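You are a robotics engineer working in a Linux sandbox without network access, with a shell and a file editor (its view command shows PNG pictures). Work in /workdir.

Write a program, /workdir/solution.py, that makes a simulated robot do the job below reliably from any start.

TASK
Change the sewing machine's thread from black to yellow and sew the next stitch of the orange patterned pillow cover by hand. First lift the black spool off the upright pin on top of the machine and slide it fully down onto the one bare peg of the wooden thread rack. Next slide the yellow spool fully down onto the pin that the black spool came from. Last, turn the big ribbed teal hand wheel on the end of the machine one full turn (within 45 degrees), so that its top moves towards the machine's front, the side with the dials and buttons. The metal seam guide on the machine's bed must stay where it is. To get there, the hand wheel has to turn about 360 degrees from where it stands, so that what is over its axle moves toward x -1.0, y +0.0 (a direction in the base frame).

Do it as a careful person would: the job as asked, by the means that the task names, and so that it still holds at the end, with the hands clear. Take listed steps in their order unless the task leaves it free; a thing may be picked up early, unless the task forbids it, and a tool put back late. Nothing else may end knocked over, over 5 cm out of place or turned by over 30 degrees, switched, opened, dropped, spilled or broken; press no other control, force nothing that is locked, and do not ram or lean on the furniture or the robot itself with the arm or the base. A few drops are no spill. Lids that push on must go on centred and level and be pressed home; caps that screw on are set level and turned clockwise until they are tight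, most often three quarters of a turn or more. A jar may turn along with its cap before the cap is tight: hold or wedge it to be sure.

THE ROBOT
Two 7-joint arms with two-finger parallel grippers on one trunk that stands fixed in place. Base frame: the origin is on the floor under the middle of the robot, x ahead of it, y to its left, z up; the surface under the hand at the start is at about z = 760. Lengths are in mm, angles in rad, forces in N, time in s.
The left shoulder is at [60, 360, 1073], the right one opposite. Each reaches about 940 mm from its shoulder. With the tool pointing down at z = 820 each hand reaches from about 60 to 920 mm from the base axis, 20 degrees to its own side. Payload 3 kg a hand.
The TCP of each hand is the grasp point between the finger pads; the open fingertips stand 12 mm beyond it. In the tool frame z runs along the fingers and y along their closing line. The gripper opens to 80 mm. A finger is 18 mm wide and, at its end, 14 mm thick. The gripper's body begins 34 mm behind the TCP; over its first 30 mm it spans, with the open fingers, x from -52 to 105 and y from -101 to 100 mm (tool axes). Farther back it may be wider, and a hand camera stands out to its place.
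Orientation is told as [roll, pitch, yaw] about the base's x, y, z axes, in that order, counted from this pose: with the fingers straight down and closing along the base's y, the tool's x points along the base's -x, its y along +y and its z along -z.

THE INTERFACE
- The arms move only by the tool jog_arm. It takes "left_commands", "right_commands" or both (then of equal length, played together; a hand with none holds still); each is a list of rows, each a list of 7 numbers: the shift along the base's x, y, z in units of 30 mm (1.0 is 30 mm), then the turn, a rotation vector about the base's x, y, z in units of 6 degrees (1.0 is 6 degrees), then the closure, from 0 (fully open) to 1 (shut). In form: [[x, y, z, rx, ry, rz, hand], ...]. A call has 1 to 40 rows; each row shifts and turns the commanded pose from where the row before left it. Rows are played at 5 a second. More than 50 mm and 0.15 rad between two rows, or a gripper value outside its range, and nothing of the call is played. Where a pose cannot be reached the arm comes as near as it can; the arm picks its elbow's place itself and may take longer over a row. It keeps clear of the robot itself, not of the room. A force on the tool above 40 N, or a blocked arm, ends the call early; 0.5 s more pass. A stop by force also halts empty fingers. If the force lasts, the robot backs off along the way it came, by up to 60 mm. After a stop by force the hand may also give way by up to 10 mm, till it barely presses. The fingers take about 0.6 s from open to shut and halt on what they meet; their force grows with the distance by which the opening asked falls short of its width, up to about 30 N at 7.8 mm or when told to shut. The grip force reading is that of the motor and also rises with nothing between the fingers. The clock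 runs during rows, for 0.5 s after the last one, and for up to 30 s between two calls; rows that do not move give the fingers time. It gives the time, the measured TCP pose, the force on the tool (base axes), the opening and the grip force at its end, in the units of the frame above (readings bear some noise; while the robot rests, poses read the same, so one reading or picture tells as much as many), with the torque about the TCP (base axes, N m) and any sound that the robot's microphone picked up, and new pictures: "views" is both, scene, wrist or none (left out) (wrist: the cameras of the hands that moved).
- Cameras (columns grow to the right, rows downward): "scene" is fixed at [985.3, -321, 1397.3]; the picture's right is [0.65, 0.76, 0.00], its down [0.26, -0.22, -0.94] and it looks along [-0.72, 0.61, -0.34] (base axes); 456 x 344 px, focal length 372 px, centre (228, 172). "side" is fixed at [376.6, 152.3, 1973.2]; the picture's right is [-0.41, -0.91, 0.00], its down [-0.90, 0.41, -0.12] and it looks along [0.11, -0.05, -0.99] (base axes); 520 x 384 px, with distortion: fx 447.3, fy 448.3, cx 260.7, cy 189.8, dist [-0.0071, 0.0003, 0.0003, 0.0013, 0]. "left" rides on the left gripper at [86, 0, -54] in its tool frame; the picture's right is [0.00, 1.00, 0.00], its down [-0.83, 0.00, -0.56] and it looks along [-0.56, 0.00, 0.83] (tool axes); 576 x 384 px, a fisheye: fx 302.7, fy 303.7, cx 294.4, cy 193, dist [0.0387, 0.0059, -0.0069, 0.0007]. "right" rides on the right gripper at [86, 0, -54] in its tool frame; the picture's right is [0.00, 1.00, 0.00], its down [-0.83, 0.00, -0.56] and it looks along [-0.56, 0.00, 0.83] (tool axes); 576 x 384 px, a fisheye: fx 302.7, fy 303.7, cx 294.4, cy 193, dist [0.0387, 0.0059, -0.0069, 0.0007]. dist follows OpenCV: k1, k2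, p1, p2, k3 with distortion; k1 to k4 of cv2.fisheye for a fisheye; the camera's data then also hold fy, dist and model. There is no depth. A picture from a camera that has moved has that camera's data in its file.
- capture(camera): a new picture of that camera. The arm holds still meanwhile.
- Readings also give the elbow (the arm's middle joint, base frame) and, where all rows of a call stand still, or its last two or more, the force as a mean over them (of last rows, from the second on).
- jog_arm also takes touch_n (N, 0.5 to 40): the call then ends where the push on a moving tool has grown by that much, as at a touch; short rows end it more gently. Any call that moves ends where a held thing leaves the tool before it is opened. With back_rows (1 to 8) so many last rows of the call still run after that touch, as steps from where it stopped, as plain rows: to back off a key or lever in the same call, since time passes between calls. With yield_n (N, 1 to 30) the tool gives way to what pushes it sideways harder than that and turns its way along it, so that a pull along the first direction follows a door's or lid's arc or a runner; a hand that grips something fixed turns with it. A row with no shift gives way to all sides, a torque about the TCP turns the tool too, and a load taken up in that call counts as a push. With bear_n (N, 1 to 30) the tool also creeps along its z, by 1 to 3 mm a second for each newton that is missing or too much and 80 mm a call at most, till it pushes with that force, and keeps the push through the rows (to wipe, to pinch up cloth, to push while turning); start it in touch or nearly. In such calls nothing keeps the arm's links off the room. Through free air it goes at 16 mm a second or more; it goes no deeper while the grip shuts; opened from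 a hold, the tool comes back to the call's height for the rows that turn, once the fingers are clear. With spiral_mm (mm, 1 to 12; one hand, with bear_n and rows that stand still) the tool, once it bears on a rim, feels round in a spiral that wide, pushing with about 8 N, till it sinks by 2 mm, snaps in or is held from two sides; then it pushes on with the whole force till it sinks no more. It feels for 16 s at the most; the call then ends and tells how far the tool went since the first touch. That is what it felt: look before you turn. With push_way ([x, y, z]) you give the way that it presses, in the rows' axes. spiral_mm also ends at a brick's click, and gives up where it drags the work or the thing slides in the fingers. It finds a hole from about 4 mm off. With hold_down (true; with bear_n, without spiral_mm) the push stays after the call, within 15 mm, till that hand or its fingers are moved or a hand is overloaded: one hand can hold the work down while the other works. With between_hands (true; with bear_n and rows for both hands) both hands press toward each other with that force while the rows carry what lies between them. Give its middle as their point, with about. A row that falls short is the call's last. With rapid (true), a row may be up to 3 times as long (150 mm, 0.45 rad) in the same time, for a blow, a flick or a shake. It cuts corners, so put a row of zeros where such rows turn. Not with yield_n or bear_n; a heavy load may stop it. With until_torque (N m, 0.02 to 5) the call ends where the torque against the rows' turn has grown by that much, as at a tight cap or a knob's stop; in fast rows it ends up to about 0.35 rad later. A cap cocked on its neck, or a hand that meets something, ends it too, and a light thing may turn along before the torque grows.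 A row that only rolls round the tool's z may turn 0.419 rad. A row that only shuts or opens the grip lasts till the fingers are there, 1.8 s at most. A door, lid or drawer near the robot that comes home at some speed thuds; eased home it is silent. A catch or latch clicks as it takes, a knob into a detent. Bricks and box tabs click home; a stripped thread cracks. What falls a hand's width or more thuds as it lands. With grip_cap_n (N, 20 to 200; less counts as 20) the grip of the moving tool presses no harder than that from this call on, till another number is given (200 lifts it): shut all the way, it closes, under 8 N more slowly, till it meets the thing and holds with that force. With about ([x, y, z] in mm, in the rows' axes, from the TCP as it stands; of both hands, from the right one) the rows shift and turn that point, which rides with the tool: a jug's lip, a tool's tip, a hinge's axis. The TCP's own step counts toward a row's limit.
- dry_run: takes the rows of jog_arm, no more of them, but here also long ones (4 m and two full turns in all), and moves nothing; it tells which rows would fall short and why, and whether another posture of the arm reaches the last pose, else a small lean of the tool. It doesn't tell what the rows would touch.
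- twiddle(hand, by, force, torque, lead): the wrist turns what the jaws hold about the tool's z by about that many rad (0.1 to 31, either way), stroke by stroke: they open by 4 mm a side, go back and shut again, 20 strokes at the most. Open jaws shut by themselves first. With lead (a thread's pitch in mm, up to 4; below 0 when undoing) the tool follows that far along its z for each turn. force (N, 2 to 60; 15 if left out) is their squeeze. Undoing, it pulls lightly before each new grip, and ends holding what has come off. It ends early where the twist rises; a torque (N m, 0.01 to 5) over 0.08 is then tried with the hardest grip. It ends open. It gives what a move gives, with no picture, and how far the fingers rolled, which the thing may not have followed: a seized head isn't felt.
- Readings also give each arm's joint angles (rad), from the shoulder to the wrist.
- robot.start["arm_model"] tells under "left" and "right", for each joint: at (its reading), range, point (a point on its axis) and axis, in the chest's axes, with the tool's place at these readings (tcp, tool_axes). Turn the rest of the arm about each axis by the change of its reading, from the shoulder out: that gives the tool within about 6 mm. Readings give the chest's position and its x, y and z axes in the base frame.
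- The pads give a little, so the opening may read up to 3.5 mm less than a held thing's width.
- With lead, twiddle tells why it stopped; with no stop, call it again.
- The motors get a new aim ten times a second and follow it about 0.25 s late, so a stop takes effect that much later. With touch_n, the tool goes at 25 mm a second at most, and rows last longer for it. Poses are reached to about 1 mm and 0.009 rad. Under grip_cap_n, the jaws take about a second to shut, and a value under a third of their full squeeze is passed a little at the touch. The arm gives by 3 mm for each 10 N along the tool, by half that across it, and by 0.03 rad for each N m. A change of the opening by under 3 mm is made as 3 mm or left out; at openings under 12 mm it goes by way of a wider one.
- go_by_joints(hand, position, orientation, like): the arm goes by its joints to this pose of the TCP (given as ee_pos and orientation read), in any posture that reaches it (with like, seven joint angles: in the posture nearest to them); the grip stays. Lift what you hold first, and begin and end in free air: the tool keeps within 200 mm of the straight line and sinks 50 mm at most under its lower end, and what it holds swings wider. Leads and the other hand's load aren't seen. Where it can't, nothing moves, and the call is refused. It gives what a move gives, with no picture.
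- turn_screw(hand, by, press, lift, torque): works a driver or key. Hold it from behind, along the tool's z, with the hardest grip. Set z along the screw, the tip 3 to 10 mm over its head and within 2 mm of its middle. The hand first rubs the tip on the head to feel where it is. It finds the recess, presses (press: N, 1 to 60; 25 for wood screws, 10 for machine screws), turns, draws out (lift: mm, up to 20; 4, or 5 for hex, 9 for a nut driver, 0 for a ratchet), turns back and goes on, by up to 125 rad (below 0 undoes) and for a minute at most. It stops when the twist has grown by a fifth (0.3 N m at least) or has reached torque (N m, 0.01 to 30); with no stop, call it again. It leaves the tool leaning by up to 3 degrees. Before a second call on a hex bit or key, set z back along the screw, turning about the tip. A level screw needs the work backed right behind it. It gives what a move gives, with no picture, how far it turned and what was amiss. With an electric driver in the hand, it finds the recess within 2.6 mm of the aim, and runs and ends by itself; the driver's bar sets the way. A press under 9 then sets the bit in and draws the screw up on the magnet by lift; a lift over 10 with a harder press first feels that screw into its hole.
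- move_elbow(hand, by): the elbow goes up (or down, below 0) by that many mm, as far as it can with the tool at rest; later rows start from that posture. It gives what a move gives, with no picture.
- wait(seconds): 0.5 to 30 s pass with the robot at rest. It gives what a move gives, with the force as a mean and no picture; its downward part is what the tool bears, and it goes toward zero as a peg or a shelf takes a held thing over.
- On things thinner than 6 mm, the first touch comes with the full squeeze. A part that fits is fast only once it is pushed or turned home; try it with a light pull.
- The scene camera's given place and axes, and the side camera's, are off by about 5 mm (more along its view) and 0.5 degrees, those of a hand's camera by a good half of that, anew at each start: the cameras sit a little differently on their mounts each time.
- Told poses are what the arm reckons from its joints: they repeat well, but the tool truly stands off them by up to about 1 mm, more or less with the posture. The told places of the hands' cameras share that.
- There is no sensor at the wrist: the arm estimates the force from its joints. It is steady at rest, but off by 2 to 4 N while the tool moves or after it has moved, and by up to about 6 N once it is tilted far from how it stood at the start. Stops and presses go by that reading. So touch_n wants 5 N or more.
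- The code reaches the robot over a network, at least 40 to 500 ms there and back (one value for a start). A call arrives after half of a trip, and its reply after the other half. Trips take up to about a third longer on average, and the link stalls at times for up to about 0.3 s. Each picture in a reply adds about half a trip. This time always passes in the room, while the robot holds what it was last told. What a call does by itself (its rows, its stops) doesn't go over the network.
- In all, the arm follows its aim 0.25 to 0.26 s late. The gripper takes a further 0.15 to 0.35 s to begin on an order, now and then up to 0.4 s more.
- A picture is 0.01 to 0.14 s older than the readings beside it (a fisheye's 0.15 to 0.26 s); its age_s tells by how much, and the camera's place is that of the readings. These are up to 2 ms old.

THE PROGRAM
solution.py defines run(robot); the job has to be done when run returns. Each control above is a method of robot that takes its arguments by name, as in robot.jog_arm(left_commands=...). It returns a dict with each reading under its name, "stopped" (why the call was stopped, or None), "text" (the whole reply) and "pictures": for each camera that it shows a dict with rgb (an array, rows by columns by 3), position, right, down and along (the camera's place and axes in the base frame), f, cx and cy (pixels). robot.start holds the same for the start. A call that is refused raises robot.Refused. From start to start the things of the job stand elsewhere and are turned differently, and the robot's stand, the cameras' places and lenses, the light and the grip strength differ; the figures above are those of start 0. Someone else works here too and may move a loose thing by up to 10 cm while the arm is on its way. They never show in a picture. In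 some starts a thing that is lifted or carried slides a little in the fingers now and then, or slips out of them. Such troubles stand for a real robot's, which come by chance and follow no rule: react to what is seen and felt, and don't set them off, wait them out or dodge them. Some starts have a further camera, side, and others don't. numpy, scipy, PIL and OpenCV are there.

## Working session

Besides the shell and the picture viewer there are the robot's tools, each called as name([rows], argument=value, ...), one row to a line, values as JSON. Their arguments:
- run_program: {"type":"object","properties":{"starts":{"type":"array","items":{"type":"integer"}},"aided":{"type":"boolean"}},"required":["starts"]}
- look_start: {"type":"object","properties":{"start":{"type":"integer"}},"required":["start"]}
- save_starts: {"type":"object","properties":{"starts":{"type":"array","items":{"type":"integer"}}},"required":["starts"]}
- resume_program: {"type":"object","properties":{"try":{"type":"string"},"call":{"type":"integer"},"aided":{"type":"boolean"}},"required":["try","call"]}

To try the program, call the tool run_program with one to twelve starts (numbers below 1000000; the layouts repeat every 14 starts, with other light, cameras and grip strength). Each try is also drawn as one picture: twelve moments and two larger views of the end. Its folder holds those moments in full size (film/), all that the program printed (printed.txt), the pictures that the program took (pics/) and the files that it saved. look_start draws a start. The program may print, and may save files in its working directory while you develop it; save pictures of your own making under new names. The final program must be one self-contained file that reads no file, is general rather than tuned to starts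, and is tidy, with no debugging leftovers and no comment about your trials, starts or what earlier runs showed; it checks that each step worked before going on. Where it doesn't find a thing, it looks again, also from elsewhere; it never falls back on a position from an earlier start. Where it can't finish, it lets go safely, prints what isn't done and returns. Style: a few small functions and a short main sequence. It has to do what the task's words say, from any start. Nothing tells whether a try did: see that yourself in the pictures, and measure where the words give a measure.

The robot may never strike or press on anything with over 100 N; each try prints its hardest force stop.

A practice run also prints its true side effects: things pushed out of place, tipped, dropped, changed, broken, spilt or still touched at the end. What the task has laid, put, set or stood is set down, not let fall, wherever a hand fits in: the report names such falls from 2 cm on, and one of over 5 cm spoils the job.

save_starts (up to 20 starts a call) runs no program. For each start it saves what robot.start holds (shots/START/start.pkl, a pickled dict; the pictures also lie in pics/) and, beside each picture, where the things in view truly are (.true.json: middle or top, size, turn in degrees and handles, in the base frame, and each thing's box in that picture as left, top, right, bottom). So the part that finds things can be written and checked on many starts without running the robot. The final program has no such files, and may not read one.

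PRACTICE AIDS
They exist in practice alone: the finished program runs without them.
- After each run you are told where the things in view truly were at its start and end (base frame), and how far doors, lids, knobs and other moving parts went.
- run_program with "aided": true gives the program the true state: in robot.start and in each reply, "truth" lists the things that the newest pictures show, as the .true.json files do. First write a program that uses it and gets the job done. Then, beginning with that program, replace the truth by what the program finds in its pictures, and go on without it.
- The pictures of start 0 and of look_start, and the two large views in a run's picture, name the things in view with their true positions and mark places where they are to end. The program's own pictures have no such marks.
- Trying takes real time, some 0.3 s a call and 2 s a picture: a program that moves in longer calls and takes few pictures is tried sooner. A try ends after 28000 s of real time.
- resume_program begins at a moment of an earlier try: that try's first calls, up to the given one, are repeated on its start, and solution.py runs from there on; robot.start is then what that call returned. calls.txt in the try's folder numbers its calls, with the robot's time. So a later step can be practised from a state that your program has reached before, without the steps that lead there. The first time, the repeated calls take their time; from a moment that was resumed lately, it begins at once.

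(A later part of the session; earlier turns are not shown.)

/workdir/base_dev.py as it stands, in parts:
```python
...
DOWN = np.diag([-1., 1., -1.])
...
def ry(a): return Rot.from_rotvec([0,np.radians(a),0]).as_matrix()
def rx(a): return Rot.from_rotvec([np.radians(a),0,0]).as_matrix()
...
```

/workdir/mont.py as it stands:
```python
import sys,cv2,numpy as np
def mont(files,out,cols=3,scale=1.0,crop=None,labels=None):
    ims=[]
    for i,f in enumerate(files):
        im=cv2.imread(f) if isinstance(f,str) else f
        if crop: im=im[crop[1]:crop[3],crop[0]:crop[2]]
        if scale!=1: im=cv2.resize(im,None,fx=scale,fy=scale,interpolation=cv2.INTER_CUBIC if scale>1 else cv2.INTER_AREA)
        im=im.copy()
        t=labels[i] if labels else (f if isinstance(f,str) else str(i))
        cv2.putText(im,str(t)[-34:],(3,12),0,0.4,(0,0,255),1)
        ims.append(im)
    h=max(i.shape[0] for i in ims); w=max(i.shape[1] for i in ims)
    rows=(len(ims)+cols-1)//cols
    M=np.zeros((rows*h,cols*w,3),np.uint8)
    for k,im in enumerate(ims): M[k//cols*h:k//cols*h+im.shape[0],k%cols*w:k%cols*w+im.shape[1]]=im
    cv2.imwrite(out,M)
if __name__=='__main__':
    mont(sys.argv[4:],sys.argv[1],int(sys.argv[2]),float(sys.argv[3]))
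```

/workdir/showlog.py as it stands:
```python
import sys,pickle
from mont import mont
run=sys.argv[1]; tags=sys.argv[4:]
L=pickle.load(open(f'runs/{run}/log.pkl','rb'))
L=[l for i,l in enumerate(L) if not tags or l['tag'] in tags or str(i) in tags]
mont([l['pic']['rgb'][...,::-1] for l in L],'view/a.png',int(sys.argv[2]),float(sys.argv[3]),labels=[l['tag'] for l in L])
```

View /workdir/view/a.png

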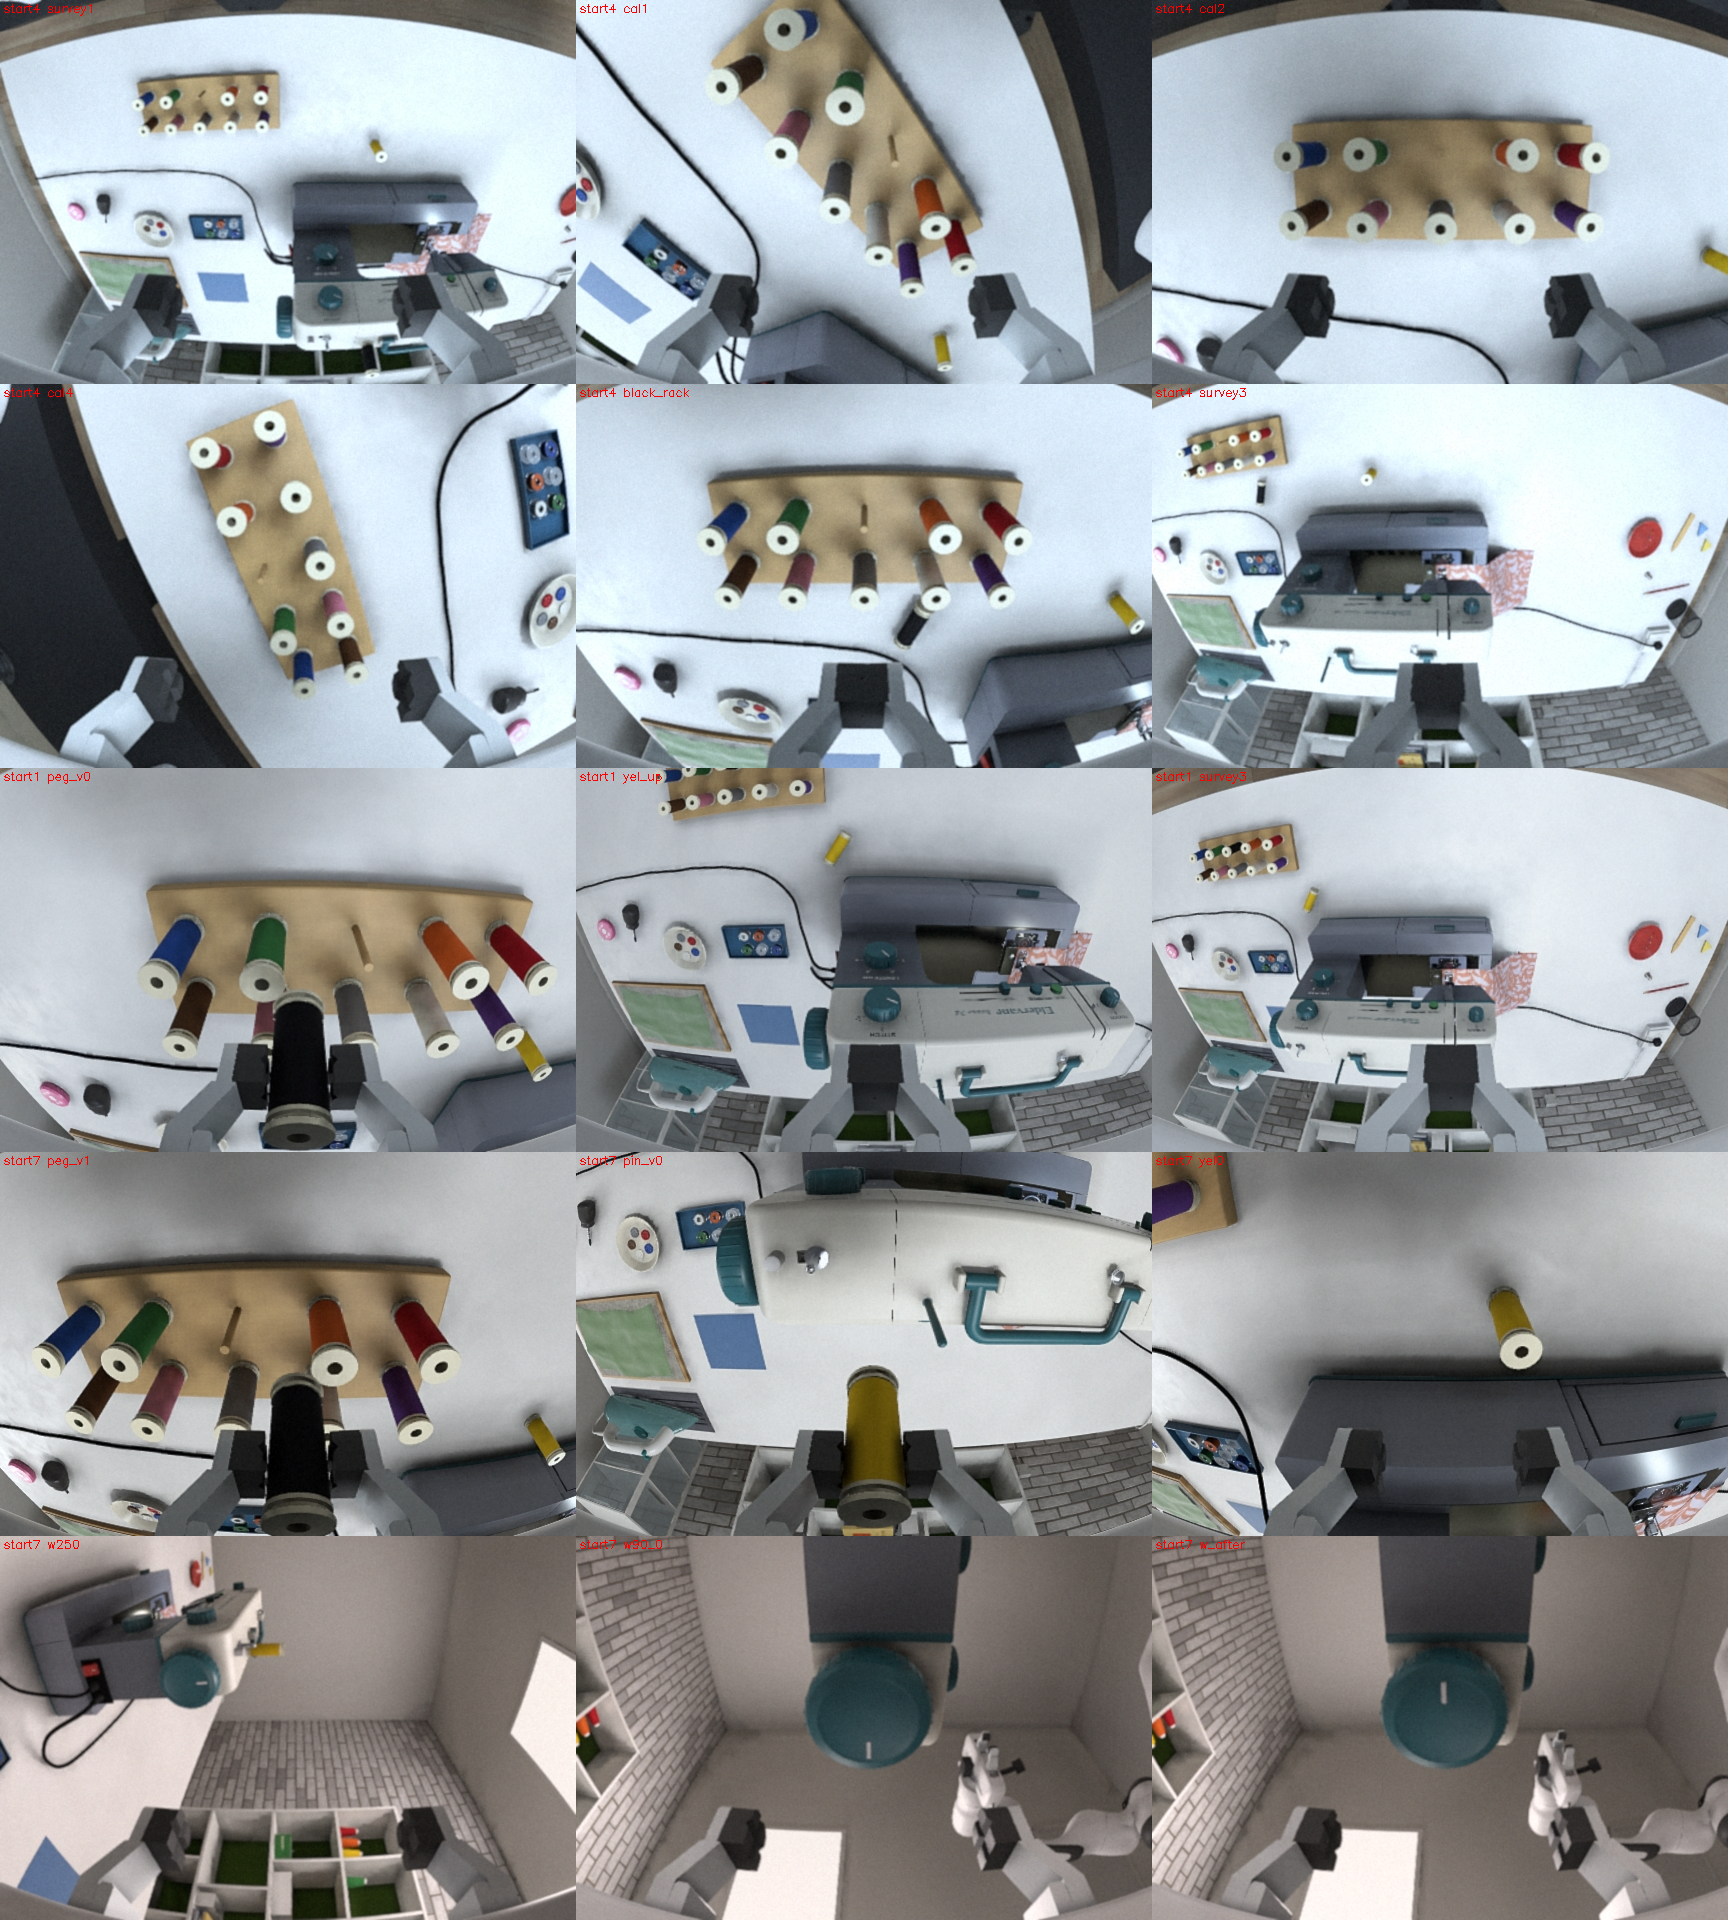

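```bash
cd /workdir
cat > vis.py <<'E'
import cv2
import numpy as np
from scipy import ndimage
from scipy.optimize import least_squares
from scipy.spatial.transform import Rotation

X, Y, Z = np.eye(3)


def unit(v):
    return v / np.linalg.norm(v, axis=-1, keepdims=True)


def turn(axis, degrees):
    return Rotation.from_rotvec(np.radians(degrees) * np.asarray(axis, float)).as_matrix()


class View:
    """One picture of a hand camera; mount corrects the told camera pose (3 shifts, 3 turns)."""

    def __init__(self, picture, mount=np.zeros(6)):
        self.picture = picture
        self.rgb = picture["rgb"].astype(np.float32)
        self.set_mount(mount)

    def set_mount(self, mount):
        u, _, v = np.linalg.svd([self.picture[k] for k in ("right", "down", "along")])
        self.position = self.picture["position"] + mount[:3] @ (u @ v)
        self.axes = Rotation.from_rotvec(mount[3:]).as_matrix() @ u @ v

    def pixels(self, points):
        lens = self.picture
        q = (points - self.position) @ self.axes.T
        r = np.hypot(q[..., 0], q[..., 1]) + 1e-9
        angle = np.arctan2(r, q[..., 2])
        scale = angle * np.polyval([*lens["dist"][::-1], 1], np.minimum(angle, 1.4) ** 2) / r
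        return q[..., :2] * scale[..., None] * [lens["f"], lens["fy"]] + [lens["cx"], lens["cy"]]

    def inside(self, uv, margin=2):
        return np.all((uv >= margin) & (uv <= np.array(self.rgb.shape[1::-1]) - 1 - margin), axis=-1)

    def colours(self, points):
        """Colours at points in space; NaN outside the picture."""
        uv = self.pixels(points).astype(np.float32)
        grid = uv.reshape(-1, uv.shape[-2], 2)
        out = cv2.remap(self.rgb, grid, None, cv2.INTER_LINEAR).reshape(*uv.shape[:-1], 3)
        out[~self.inside(uv, 0)] = np.nan
        return out


def plane(centre, half, step, u=X, v=Y):
    s = np.arange(-half, half + step / 2, step)
    return centre + s[:, None, None] * u + s[None, :, None] * v


def bore_centre(view, guess):
    """Centre of the dark bore in the level spool end near guess."""
    for _ in range(3):
        grid = plane(guess, 8, 0.25)
        grey = view.colours(grid).mean(-1)
        r = np.linalg.norm(grid - guess, axis=-1)
        if np.isnan(grey).any():
            return None
        light, dark = np.median(grey[(r > 5) & (r < 8)]), grey[r < 4].min()
        weight = np.clip((light - grey) / max(light - dark, 1) * 2 - 0.5, 0, 1) * (r < 6)
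        if weight.sum() == 0:
            return None
        guess = np.tensordot(weight, grid, 2) / weight.sum()
    return guess


def spool_tops(view, centre, half):
    """Upright spools whose tops are about level with centre: a dark bore in a pale ring. Best first."""
    grid = plane(centre, half, 1.0)
    pale = np.nan_to_num(view.colours(grid).min(-1))
    pale = cv2.GaussianBlur(pale, (0, 0), 1.0)
    ring = np.array([np.roll(pale, (round(7 * np.cos(a)), round(7 * np.sin(a))), (0, 1))
                     for a in np.arange(12) * np.pi / 6])
    score = (ring.min(0) - pale) / (ring.max(0) + 30)
    peaks = np.argwhere((score == ndimage.maximum_filter(score, 15)) & (score > 0.15))
    return [(score[tuple(k)], grid[tuple(k)]) for k in sorted(peaks, key=lambda k: -score[tuple(k)])]
E
cat > t1.py <<'E'
import pickle,time
from vis import *
np.set_printoptions(precision=2,suppress=True,linewidth=200)
def load(run): return {l['tag']:l for l in pickle.load(open(f'runs/{run}/log.pkl','rb'))}
def tr(l,name,key='top'): return np.array([t[key] for t in l['truth'] if name in t['name']][0])
def ba(L,tags,verbose=False):
    peg=tr(L['cal0'],'peg'); P=np.array([peg+[48*i,52*j,56.5] for i in (0,1) for j in range(-2,3) if (i,j)!=(0,0)])
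    V=[View(L[t]['pic']) for t in tags]; obs=[]
    for v in V:
        tops=[p for s,p in spool_tops(v,peg+[24,0,56.5],150)]
        o=[]
        for k,p in enumerate(P):
            d=[np.linalg.norm(q-p) for q in tops]
            if min(d)<14:
                c=bore_centre(v,tops[np.argmin(d)])
                if c is not None: o.append((k,v.pixels(c)))
        obs.append((np.array([k for k,_ in o]),np.array([u for _,u in o])))
    def res(x):
        Q=x[6:].reshape(-1,3); out=[]
        for v,(k,u) in zip(V,obs):
            v.set_mount(x[:6]); out.append((v.pixels(Q[k])-u).ravel())
        return np.concatenate(out+[x[:3]/30,x[3:6]/0.06])
    r=least_squares(res,np.r_[np.zeros(6),P.ravel()],loss='soft_l1',f_scale=0.4,x_scale=np.r_[1,1,1,.005,.005,.005,np.ones(27)])
    Q=r.x[6:].reshape(-1,3)
    if verbose: print([len(k) for k,_ in obs],'mount',r.x[:3],np.degrees(r.x[3:6]),'rms %.2f max %.2f'%(np.sqrt(np.mean(r.fun**2)),abs(r.fun).max()),'pts',(Q-P).mean(0),(Q-P).std(0))
    return r.x[:6]
if __name__=='__main__':
  for s in (1,2,4,7):
    L=load(f'006_start{s}')
    for tags in ('012345','01234','0123','124'):
        ba(L,['cal'+t for t in tags],True)
    for tag,c in (('survey1',[450,200,823.]),('survey2',[650,280,1110.])):
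        t=time.time(); T=spool_tops(View(L[tag]['pic']),np.array(c),420)
        print('  ',tag,'%.2fs'%(time.time()-t),[(round(float(s),2),int(p[0]),int(p[1])) for s,p in T][:14],len(T))
E
python3 t1.py
```

```text
[9, 9, 9, 9, 9, 9] mount [-0.64  1.75 -1.3 ] [-0.21  0.42  0.  ] rms 0.10 max 0.25 pts [0.35 0.24 0.6 ] [0.27 0.15 0.09]
[9, 9, 9, 9, 9] mount [-0.62  1.78 -1.37] [-0.22  0.42 -0.06] rms 0.10 max 0.25 pts [0.35 0.24 0.58] [0.35 0.15 0.08]
[9, 9, 9, 9] mount [-0.65  1.62 -1.17] [-0.21  0.4  -0.12] rms 0.07 max 0.21 pts [0.28 0.29 0.5 ] [0.44 0.19 0.07]
[9, 9, 9] mount [-0.4   1.95 -0.64] [-0.27  0.5  -0.21] rms 0.07 max 0.15 pts [0.38 0.27 0.54] [0.57 0.42 0.13]
   survey1 0.19s [(0.59, 409, -102), (0.58, 409, 107), (0.58, 409, -50), (0.58, 409, 55), (0.54, 458, 107), (0.51, 457, 2), (0.47, 457, -102), (0.47, 457, -50), (0.46, 458, 55), (0.4, 527, 203), (0.29, 673, -14), (0.26, 684, -122), (0.22, 674, 40), (0.22, 660, -121)] 18
   survey2 0.16s [(0.56, 722, 275), (0.49, 550, 88), (0.47, 536, 88), (0.46, 544, 71), (0.44, 454, 248), (0.39, 422, 107), (0.37, 400, 107), (0.33, 642, 199), (0.24, 533, 21), (0.23, 401, 180), (0.22, 655, 594), (0.22, 401, 156), (0.21, 400, 133), (0.21, 556, 607)] 33
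[9, 8, 9, 8, 9, 9] mount [ 0.57 -0.36  8.38] [-0.02 -0.04  0.69] rms 0.12 max 0.30 pts [ 0.67 -0.65  0.54] [0.35 0.16 0.22]
[9, 8, 9, 8, 9] mount [ 0.64 -0.4   8.19] [ 0.   -0.02  0.58] rms 0.12 max 0.33 pts [ 0.67 -0.67  0.65] [0.2  0.12 0.21]
[9, 8, 9, 8] mount [ 0.61 -0.28  8.01] [ 0.   -0.02  0.33] rms 0.09 max 0.27 pts [ 0.76 -0.68  0.76] [0.16 0.1  0.15]
[8, 9, 9] mount [1.83 0.37 9.93] [-0.26  0.3  -0.33] rms 0.09 max 0.33 pts [ 0.63 -0.57  0.14] [1.08 0.68 0.2 ]
   survey1 0.16s [(0.58, 356, 50), (0.57, 406, 50), (0.56, 405, -3), (0.55, 356, -3), (0.51, 405, -57), (0.49, 405, -110), (0.49, 356, -110), (0.47, 478, 173), (0.47, 404, -163), (0.45, 355, -163), (0.24, 641, -177), (0.22, 631, -13), (0.2, 727, 81), (0.19, 711, 68)] 19
   survey2 0.14s [(0.55, 676, 218), (0.5, 513, 60), (0.46, 526, 61), (0.44, 520, 42), (0.44, 430, 234), (0.41, 601, 150), (0.36, 540, 294), (0.31, 395, 78), (0.28, 375, 78), (0.24, 586, 445), (0.23, 510, 327), (0.23, 510, 390), (0.22, 536, 586), (0.21, 601, 165)] 24
[9, 9, 9, 9, 9, 9] mount [ 1.81 -0.09 -1.73] [-0.04 -0.59 -0.1 ] rms 0.13 max 0.38 pts [-1.05 -0.48  0.33] [0.05 0.13 0.24]
[9, 9, 9, 9, 9] mount [ 1.9  -0.14 -1.68] [-0.03 -0.57 -0.19] rms 0.12 max 0.39 pts [-1.05 -0.51  0.41] [0.17 0.11 0.28]
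[9, 9, 9, 9] mount [ 1.87 -0.3  -1.27] [-0.04 -0.56 -0.16] rms 0.06 max 0.20 pts [-1.16 -0.56  0.19] [0.14 0.04 0.23]
[9, 9, 9] mount [ 1.53 -0.34 -1.09] [ 0.02 -0.67  0.25] rms 0.12 max 0.39 pts [-1.02 -0.45  0.25] [0.42 0.16 0.28]
   survey1 0.16s [(0.49, 357, 43), (0.46, 406, 96), (0.45, 357, -62), (0.44, 357, 97), (0.43, 406, 43), (0.42, 406, -10), (0.4, 357, -115), (0.37, 459, 301), (0.35, 406, -62), (0.34, 616, -136), (0.34, 405, -116), (0.25, 640, -136), (0.18, 628, -172), (0.17, 722, 141)] 15
   survey2 0.14s [(0.49, 671, 266), (0.46, 526, 80), (0.45, 513, 80), (0.43, 599, 191), (0.39, 396, 99), (0.37, 539, 323), (0.37, 520, 61), (0.36, 374, 99), (0.25, 506, 408), (0.24, 553, 408), (0.21, 540, 355), (0.18, 509, 11), (0.18, 540, 374), (0.17, 421, 289)] 17
[9, 9, 9, 9, 9, 9] mount [-1.15  1.43  1.85] [-0.02 -0.07 -0.03] rms 0.10 max 0.35 pts [-0.14  0.22  0.74] [0.07 0.13 0.17]
[9, 9, 9, 9, 9] mount [-1.16  1.3   2.17] [ 0.02 -0.07 -0.03] rms 0.09 max 0.33 pts [-0.15  0.22  0.85] [0.04 0.07 0.19]
[9, 9, 9, 9] mount [-1.14  1.32  2.06] [ 0.03 -0.06 -0.22] rms 0.08 max 0.19 pts [-0.12  0.23  0.9 ] [0.28 0.11 0.13]
[9, 9, 9] mount [-0.58  1.98  3.81] [-0.19  0.09 -0.58] rms 0.07 max 0.22 pts [-0.15  0.33  0.63] [0.79 0.66 0.25]
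   survey1 0.13s [(0.65, 356, 53), (0.65, 356, 0), (0.64, 405, 53), (0.61, 405, 0), (0.59, 356, -106), (0.59, 405, -53), (0.59, 484, 247), (0.58, 405, -106), (0.58, 405, -159), (0.56, 356, -159), (0.26, 628, -10), (0.22, 705, 89), (0.22, 627, -63), (0.19, 218, 92)] 18
   survey2 0.13s [(0.67, 671, 222), (0.48, 527, 61), (0.47, 520, 42), (0.45, 513, 62), (0.39, 432, 266), (0.37, 599, 153), (0.37, 538, 295), (0.33, 376, 78), (0.3, 583, 445), (0.27, 396, 78), (0.26, 629, 566), (0.26, 626, 556), (0.25, 620, 538), (0.25, 531, 581)] 33
```

```bash
cd /workdir; cat > t2.py <<'E'
from t1 import *
from mont import mont
from camlib import grid
def rect(v,o,ex,ey,ext,res,gain=1):
    a=np.arange(ext[0],ext[1],res); b=np.arange(ext[2],ext[3],res)
    P=np.array(o,float)+a[None,:,None]*ex+b[:,None,None]*ey
    return grid(np.clip(np.nan_to_num(v.colours(P))*gain,0,255).astype(np.uint8),ext,res)
def triang(V,pts):
    A=np.zeros((3,3)); b=np.zeros(3)
    for v,p in zip(V,pts):
        d=unit(p-v.position); M=np.eye(3)-np.outer(d,d); A+=M; b+=M@v.position
    return np.linalg.solve(A,b)
if __name__=='__main__':
  ims=[]
  for s in (2,7):
    L=load(f'006_start{s}'); m=ba(L,['cal%d'%i for i in range(6)]); pin=tr(L['black0'],'spool pin')
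    V=[View(L['black%d'%i]['pic'],m) for i in range(3)]
    top=triang(V,[bore_centre(v,pin+[0,0,56]) for v in V]); print(top-pin)
    v=View(L['black_open']['pic'],m); ext=(-15,15,-62,12)
    ims.append(rect(v,top-[10.5,0,0],Y,Z,ext,0.12,1.6)); ims.append(rect(v,top,Y,Z,ext,0.12,1.6))
    yel=L['yel0']['truth']; yel=np.array([t['centre'] for t in yel if t['name']=='thread spool' and t['centre'][2]<795][0])
    V=[View(L['yel%d'%i]['pic'],m) for i in range(3)]
    top=triang(V,[bore_centre(v,yel+[0,0,28]) for v in V]); print(top-yel)
    ims.append(rect(View(L['yel_open']['pic'],m),top-[10.5,0,0],Y,Z,ext,0.12,1.6))
  mont(ims,'view/a.png',6)
  L=load('006_start7'); L2=load('006_start2')
  mont([L[t]['pic']['rgb'][...,::-1][60:300,180:420] for t in ('w90_1','w90_2')]+[L2['w90_1']['pic']['rgb'][...,::-1][60:300,180:420],L2['black_carry']['pic']['rgb'][...,::-1][0:240,200:440]],'view/b.png',4,1.6)
  a=cv2.imread('view/a.png'); b=cv2.imread('view/b.png'); w=max(a.shape[1],b.shape[1])
  cv2.imwrite('view/a.png',np.vstack([np.pad(i,((0,0),(0,w-i.shape[1]),(0,0))) for i in (a,b)]))
E
python3 t2.py
```

```text
[ 1.15 -0.87 55.56]
[ 0.94 -0.85 28.19]
[-0.27  0.11 56.62]
[-0.53  0.16 29.  ]
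```

View /workdir/view/a.png

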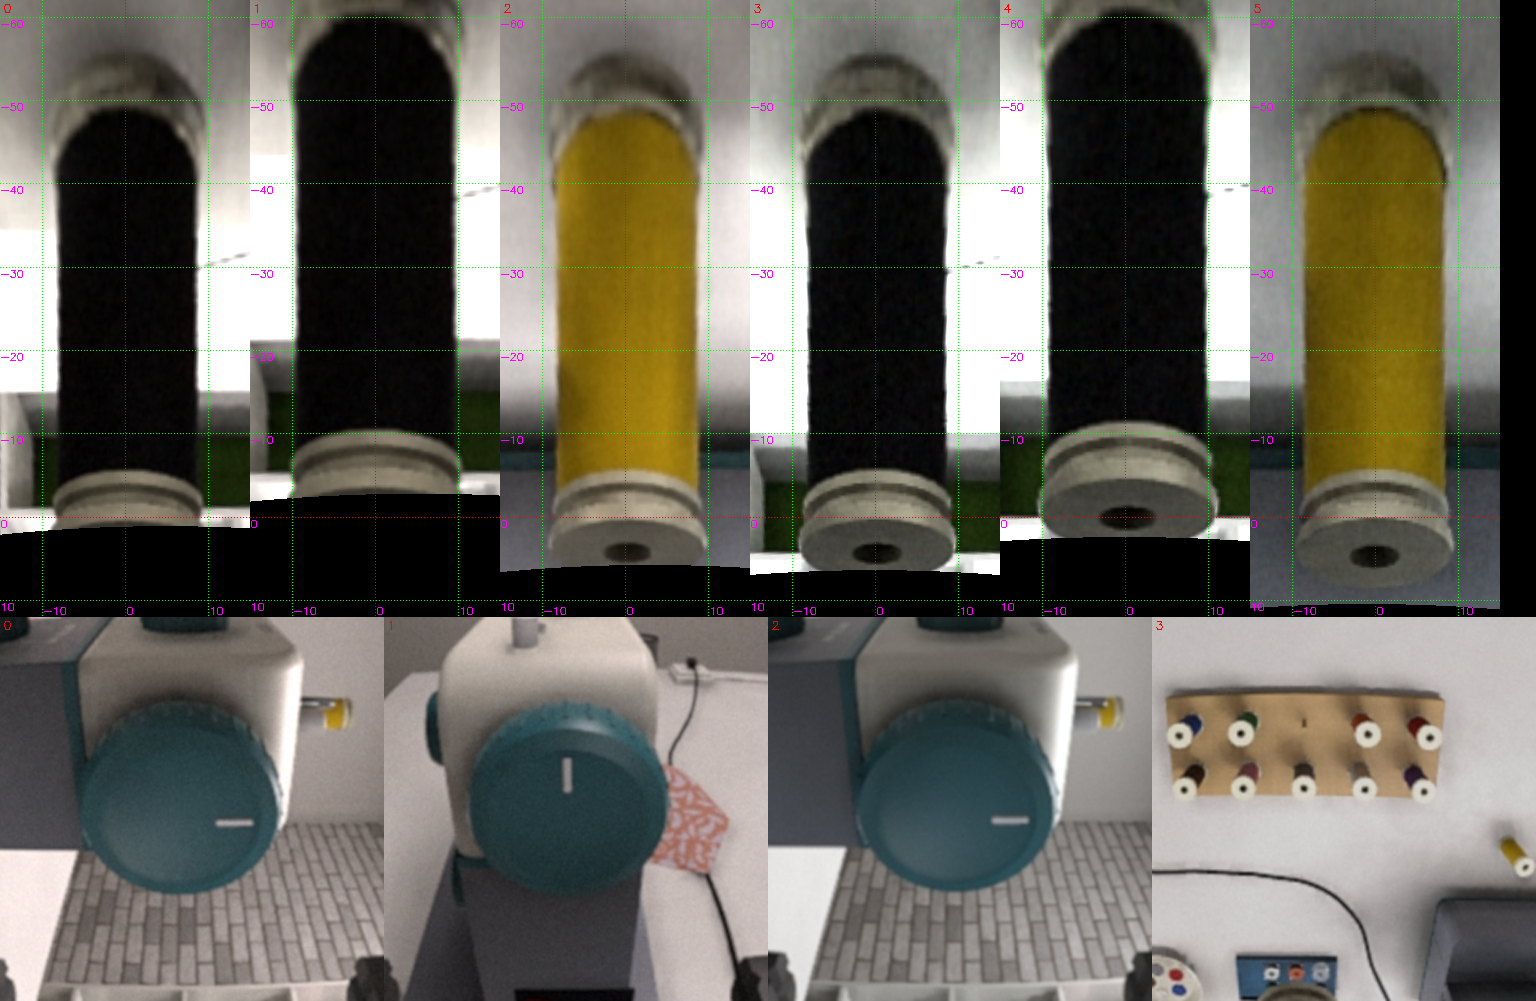

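```bash
cd /workdir; cat > t3.py <<'E'
from t2 import *
L=load('006_start7'); m=ba(L,['cal%d'%i for i in range(6)]); pin=tr(L['black0'],'spool pin')
seen={}
for l in L.values():
    for t in l['truth']:
        if 'size' in t and 'centre' in t: seen.setdefault(t['name'],t)
for n,t in seen.items(): print(n,np.array(t['centre'])-[*pin[:2],0],t['size'],t['yaw'])
def rect2(v,o,ex,ey,ext,res,step=50):
    a=np.arange(ext[0],ext[1],res); b=np.arange(ext[2],ext[3],res)
    P=np.array(o,float)+a[None,:,None]*ex+b[:,None,None]*ey
    return grid(np.clip(np.nan_to_num(v.colours(P)),0,255).astype(np.uint8),ext,res,step)
ims=[rect2(View(L['black2']['pic'],m),pin+[0,0,6],Y,X,(-150,200,-100,80),0.45,20),
     rect2(View(L['survey1']['pic'],m),[*pin[:2],760],Y,X,(-700,700,-550,250),1.8,100),
     rect2(View(L['survey3']['pic'],m),[*pin[:2],840],Y,X,(-200,340,-180,100),0.7,20),
     rect2(View(L['w90_1']['pic']),pin+[-14,-144,-48],X,-Z,(-60,60,-60,60),0.3,10)]
mont(ims,'view/a.png',2)
E
python3 t3.py; python3 - <<'E'
import cv2,numpy as np
from mont import mont
a=cv2.imread('/workdir/shots/13/pics/000_scene.png')[0:110,220:340]; b=cv2.imread('/workdir/shots/10/pics/000_scene.png')[0:110,180:300]; c=cv2.imread('/workdir/runs/003_start0/pics/'+sorted(f for f in __import__('os').listdir('/workdir/runs/003_start0/pics') if f.endswith('scene.png'))[-1])
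mont([cv2.resize(a,None,fx=3,fy=3),cv2.resize(b,None,fx=3,fy=3),cv2.resize(c[150:344,100:340],None,fx=1.7,fy=1.7),cv2.resize(c[0:110,250:370],None,fx=3,fy=3)],'/workdir/view/b.png',4)
E
```

```text
thread spool [   0.    0. 1082.] [21.0, 21.0, 56.0] -90.0
magnetic seam guide [-14. 154. 846.] [22.0, 54.0, 13.0] -90.0
thread rack [-292. -272.  788.] [260.0, 100.0, 56.0] -90.0
sewing machine [-39.  67. 931.] [401.0, 165.0, 343.0] -90.0
sewing pin [-21. 223. 842.] [46.0, 4.0, 4.0] -6.0
bobbin [-42. 180. 831.] [20.0, 20.0, 12.0] -70.0
coat button [  -5. -434.  765.] [20.0, 20.0, 3.0] 0.0
button dish [   8. -452.  769.] [104.0, 104.0, 18.0] -90.0
empty bobbin [ -17. -250.  769.] [20.0, 20.0, 12.0] -90.0
bobbin tray [  -2. -292.  766.] [124.0, 68.0, 12.0] -90.0
```

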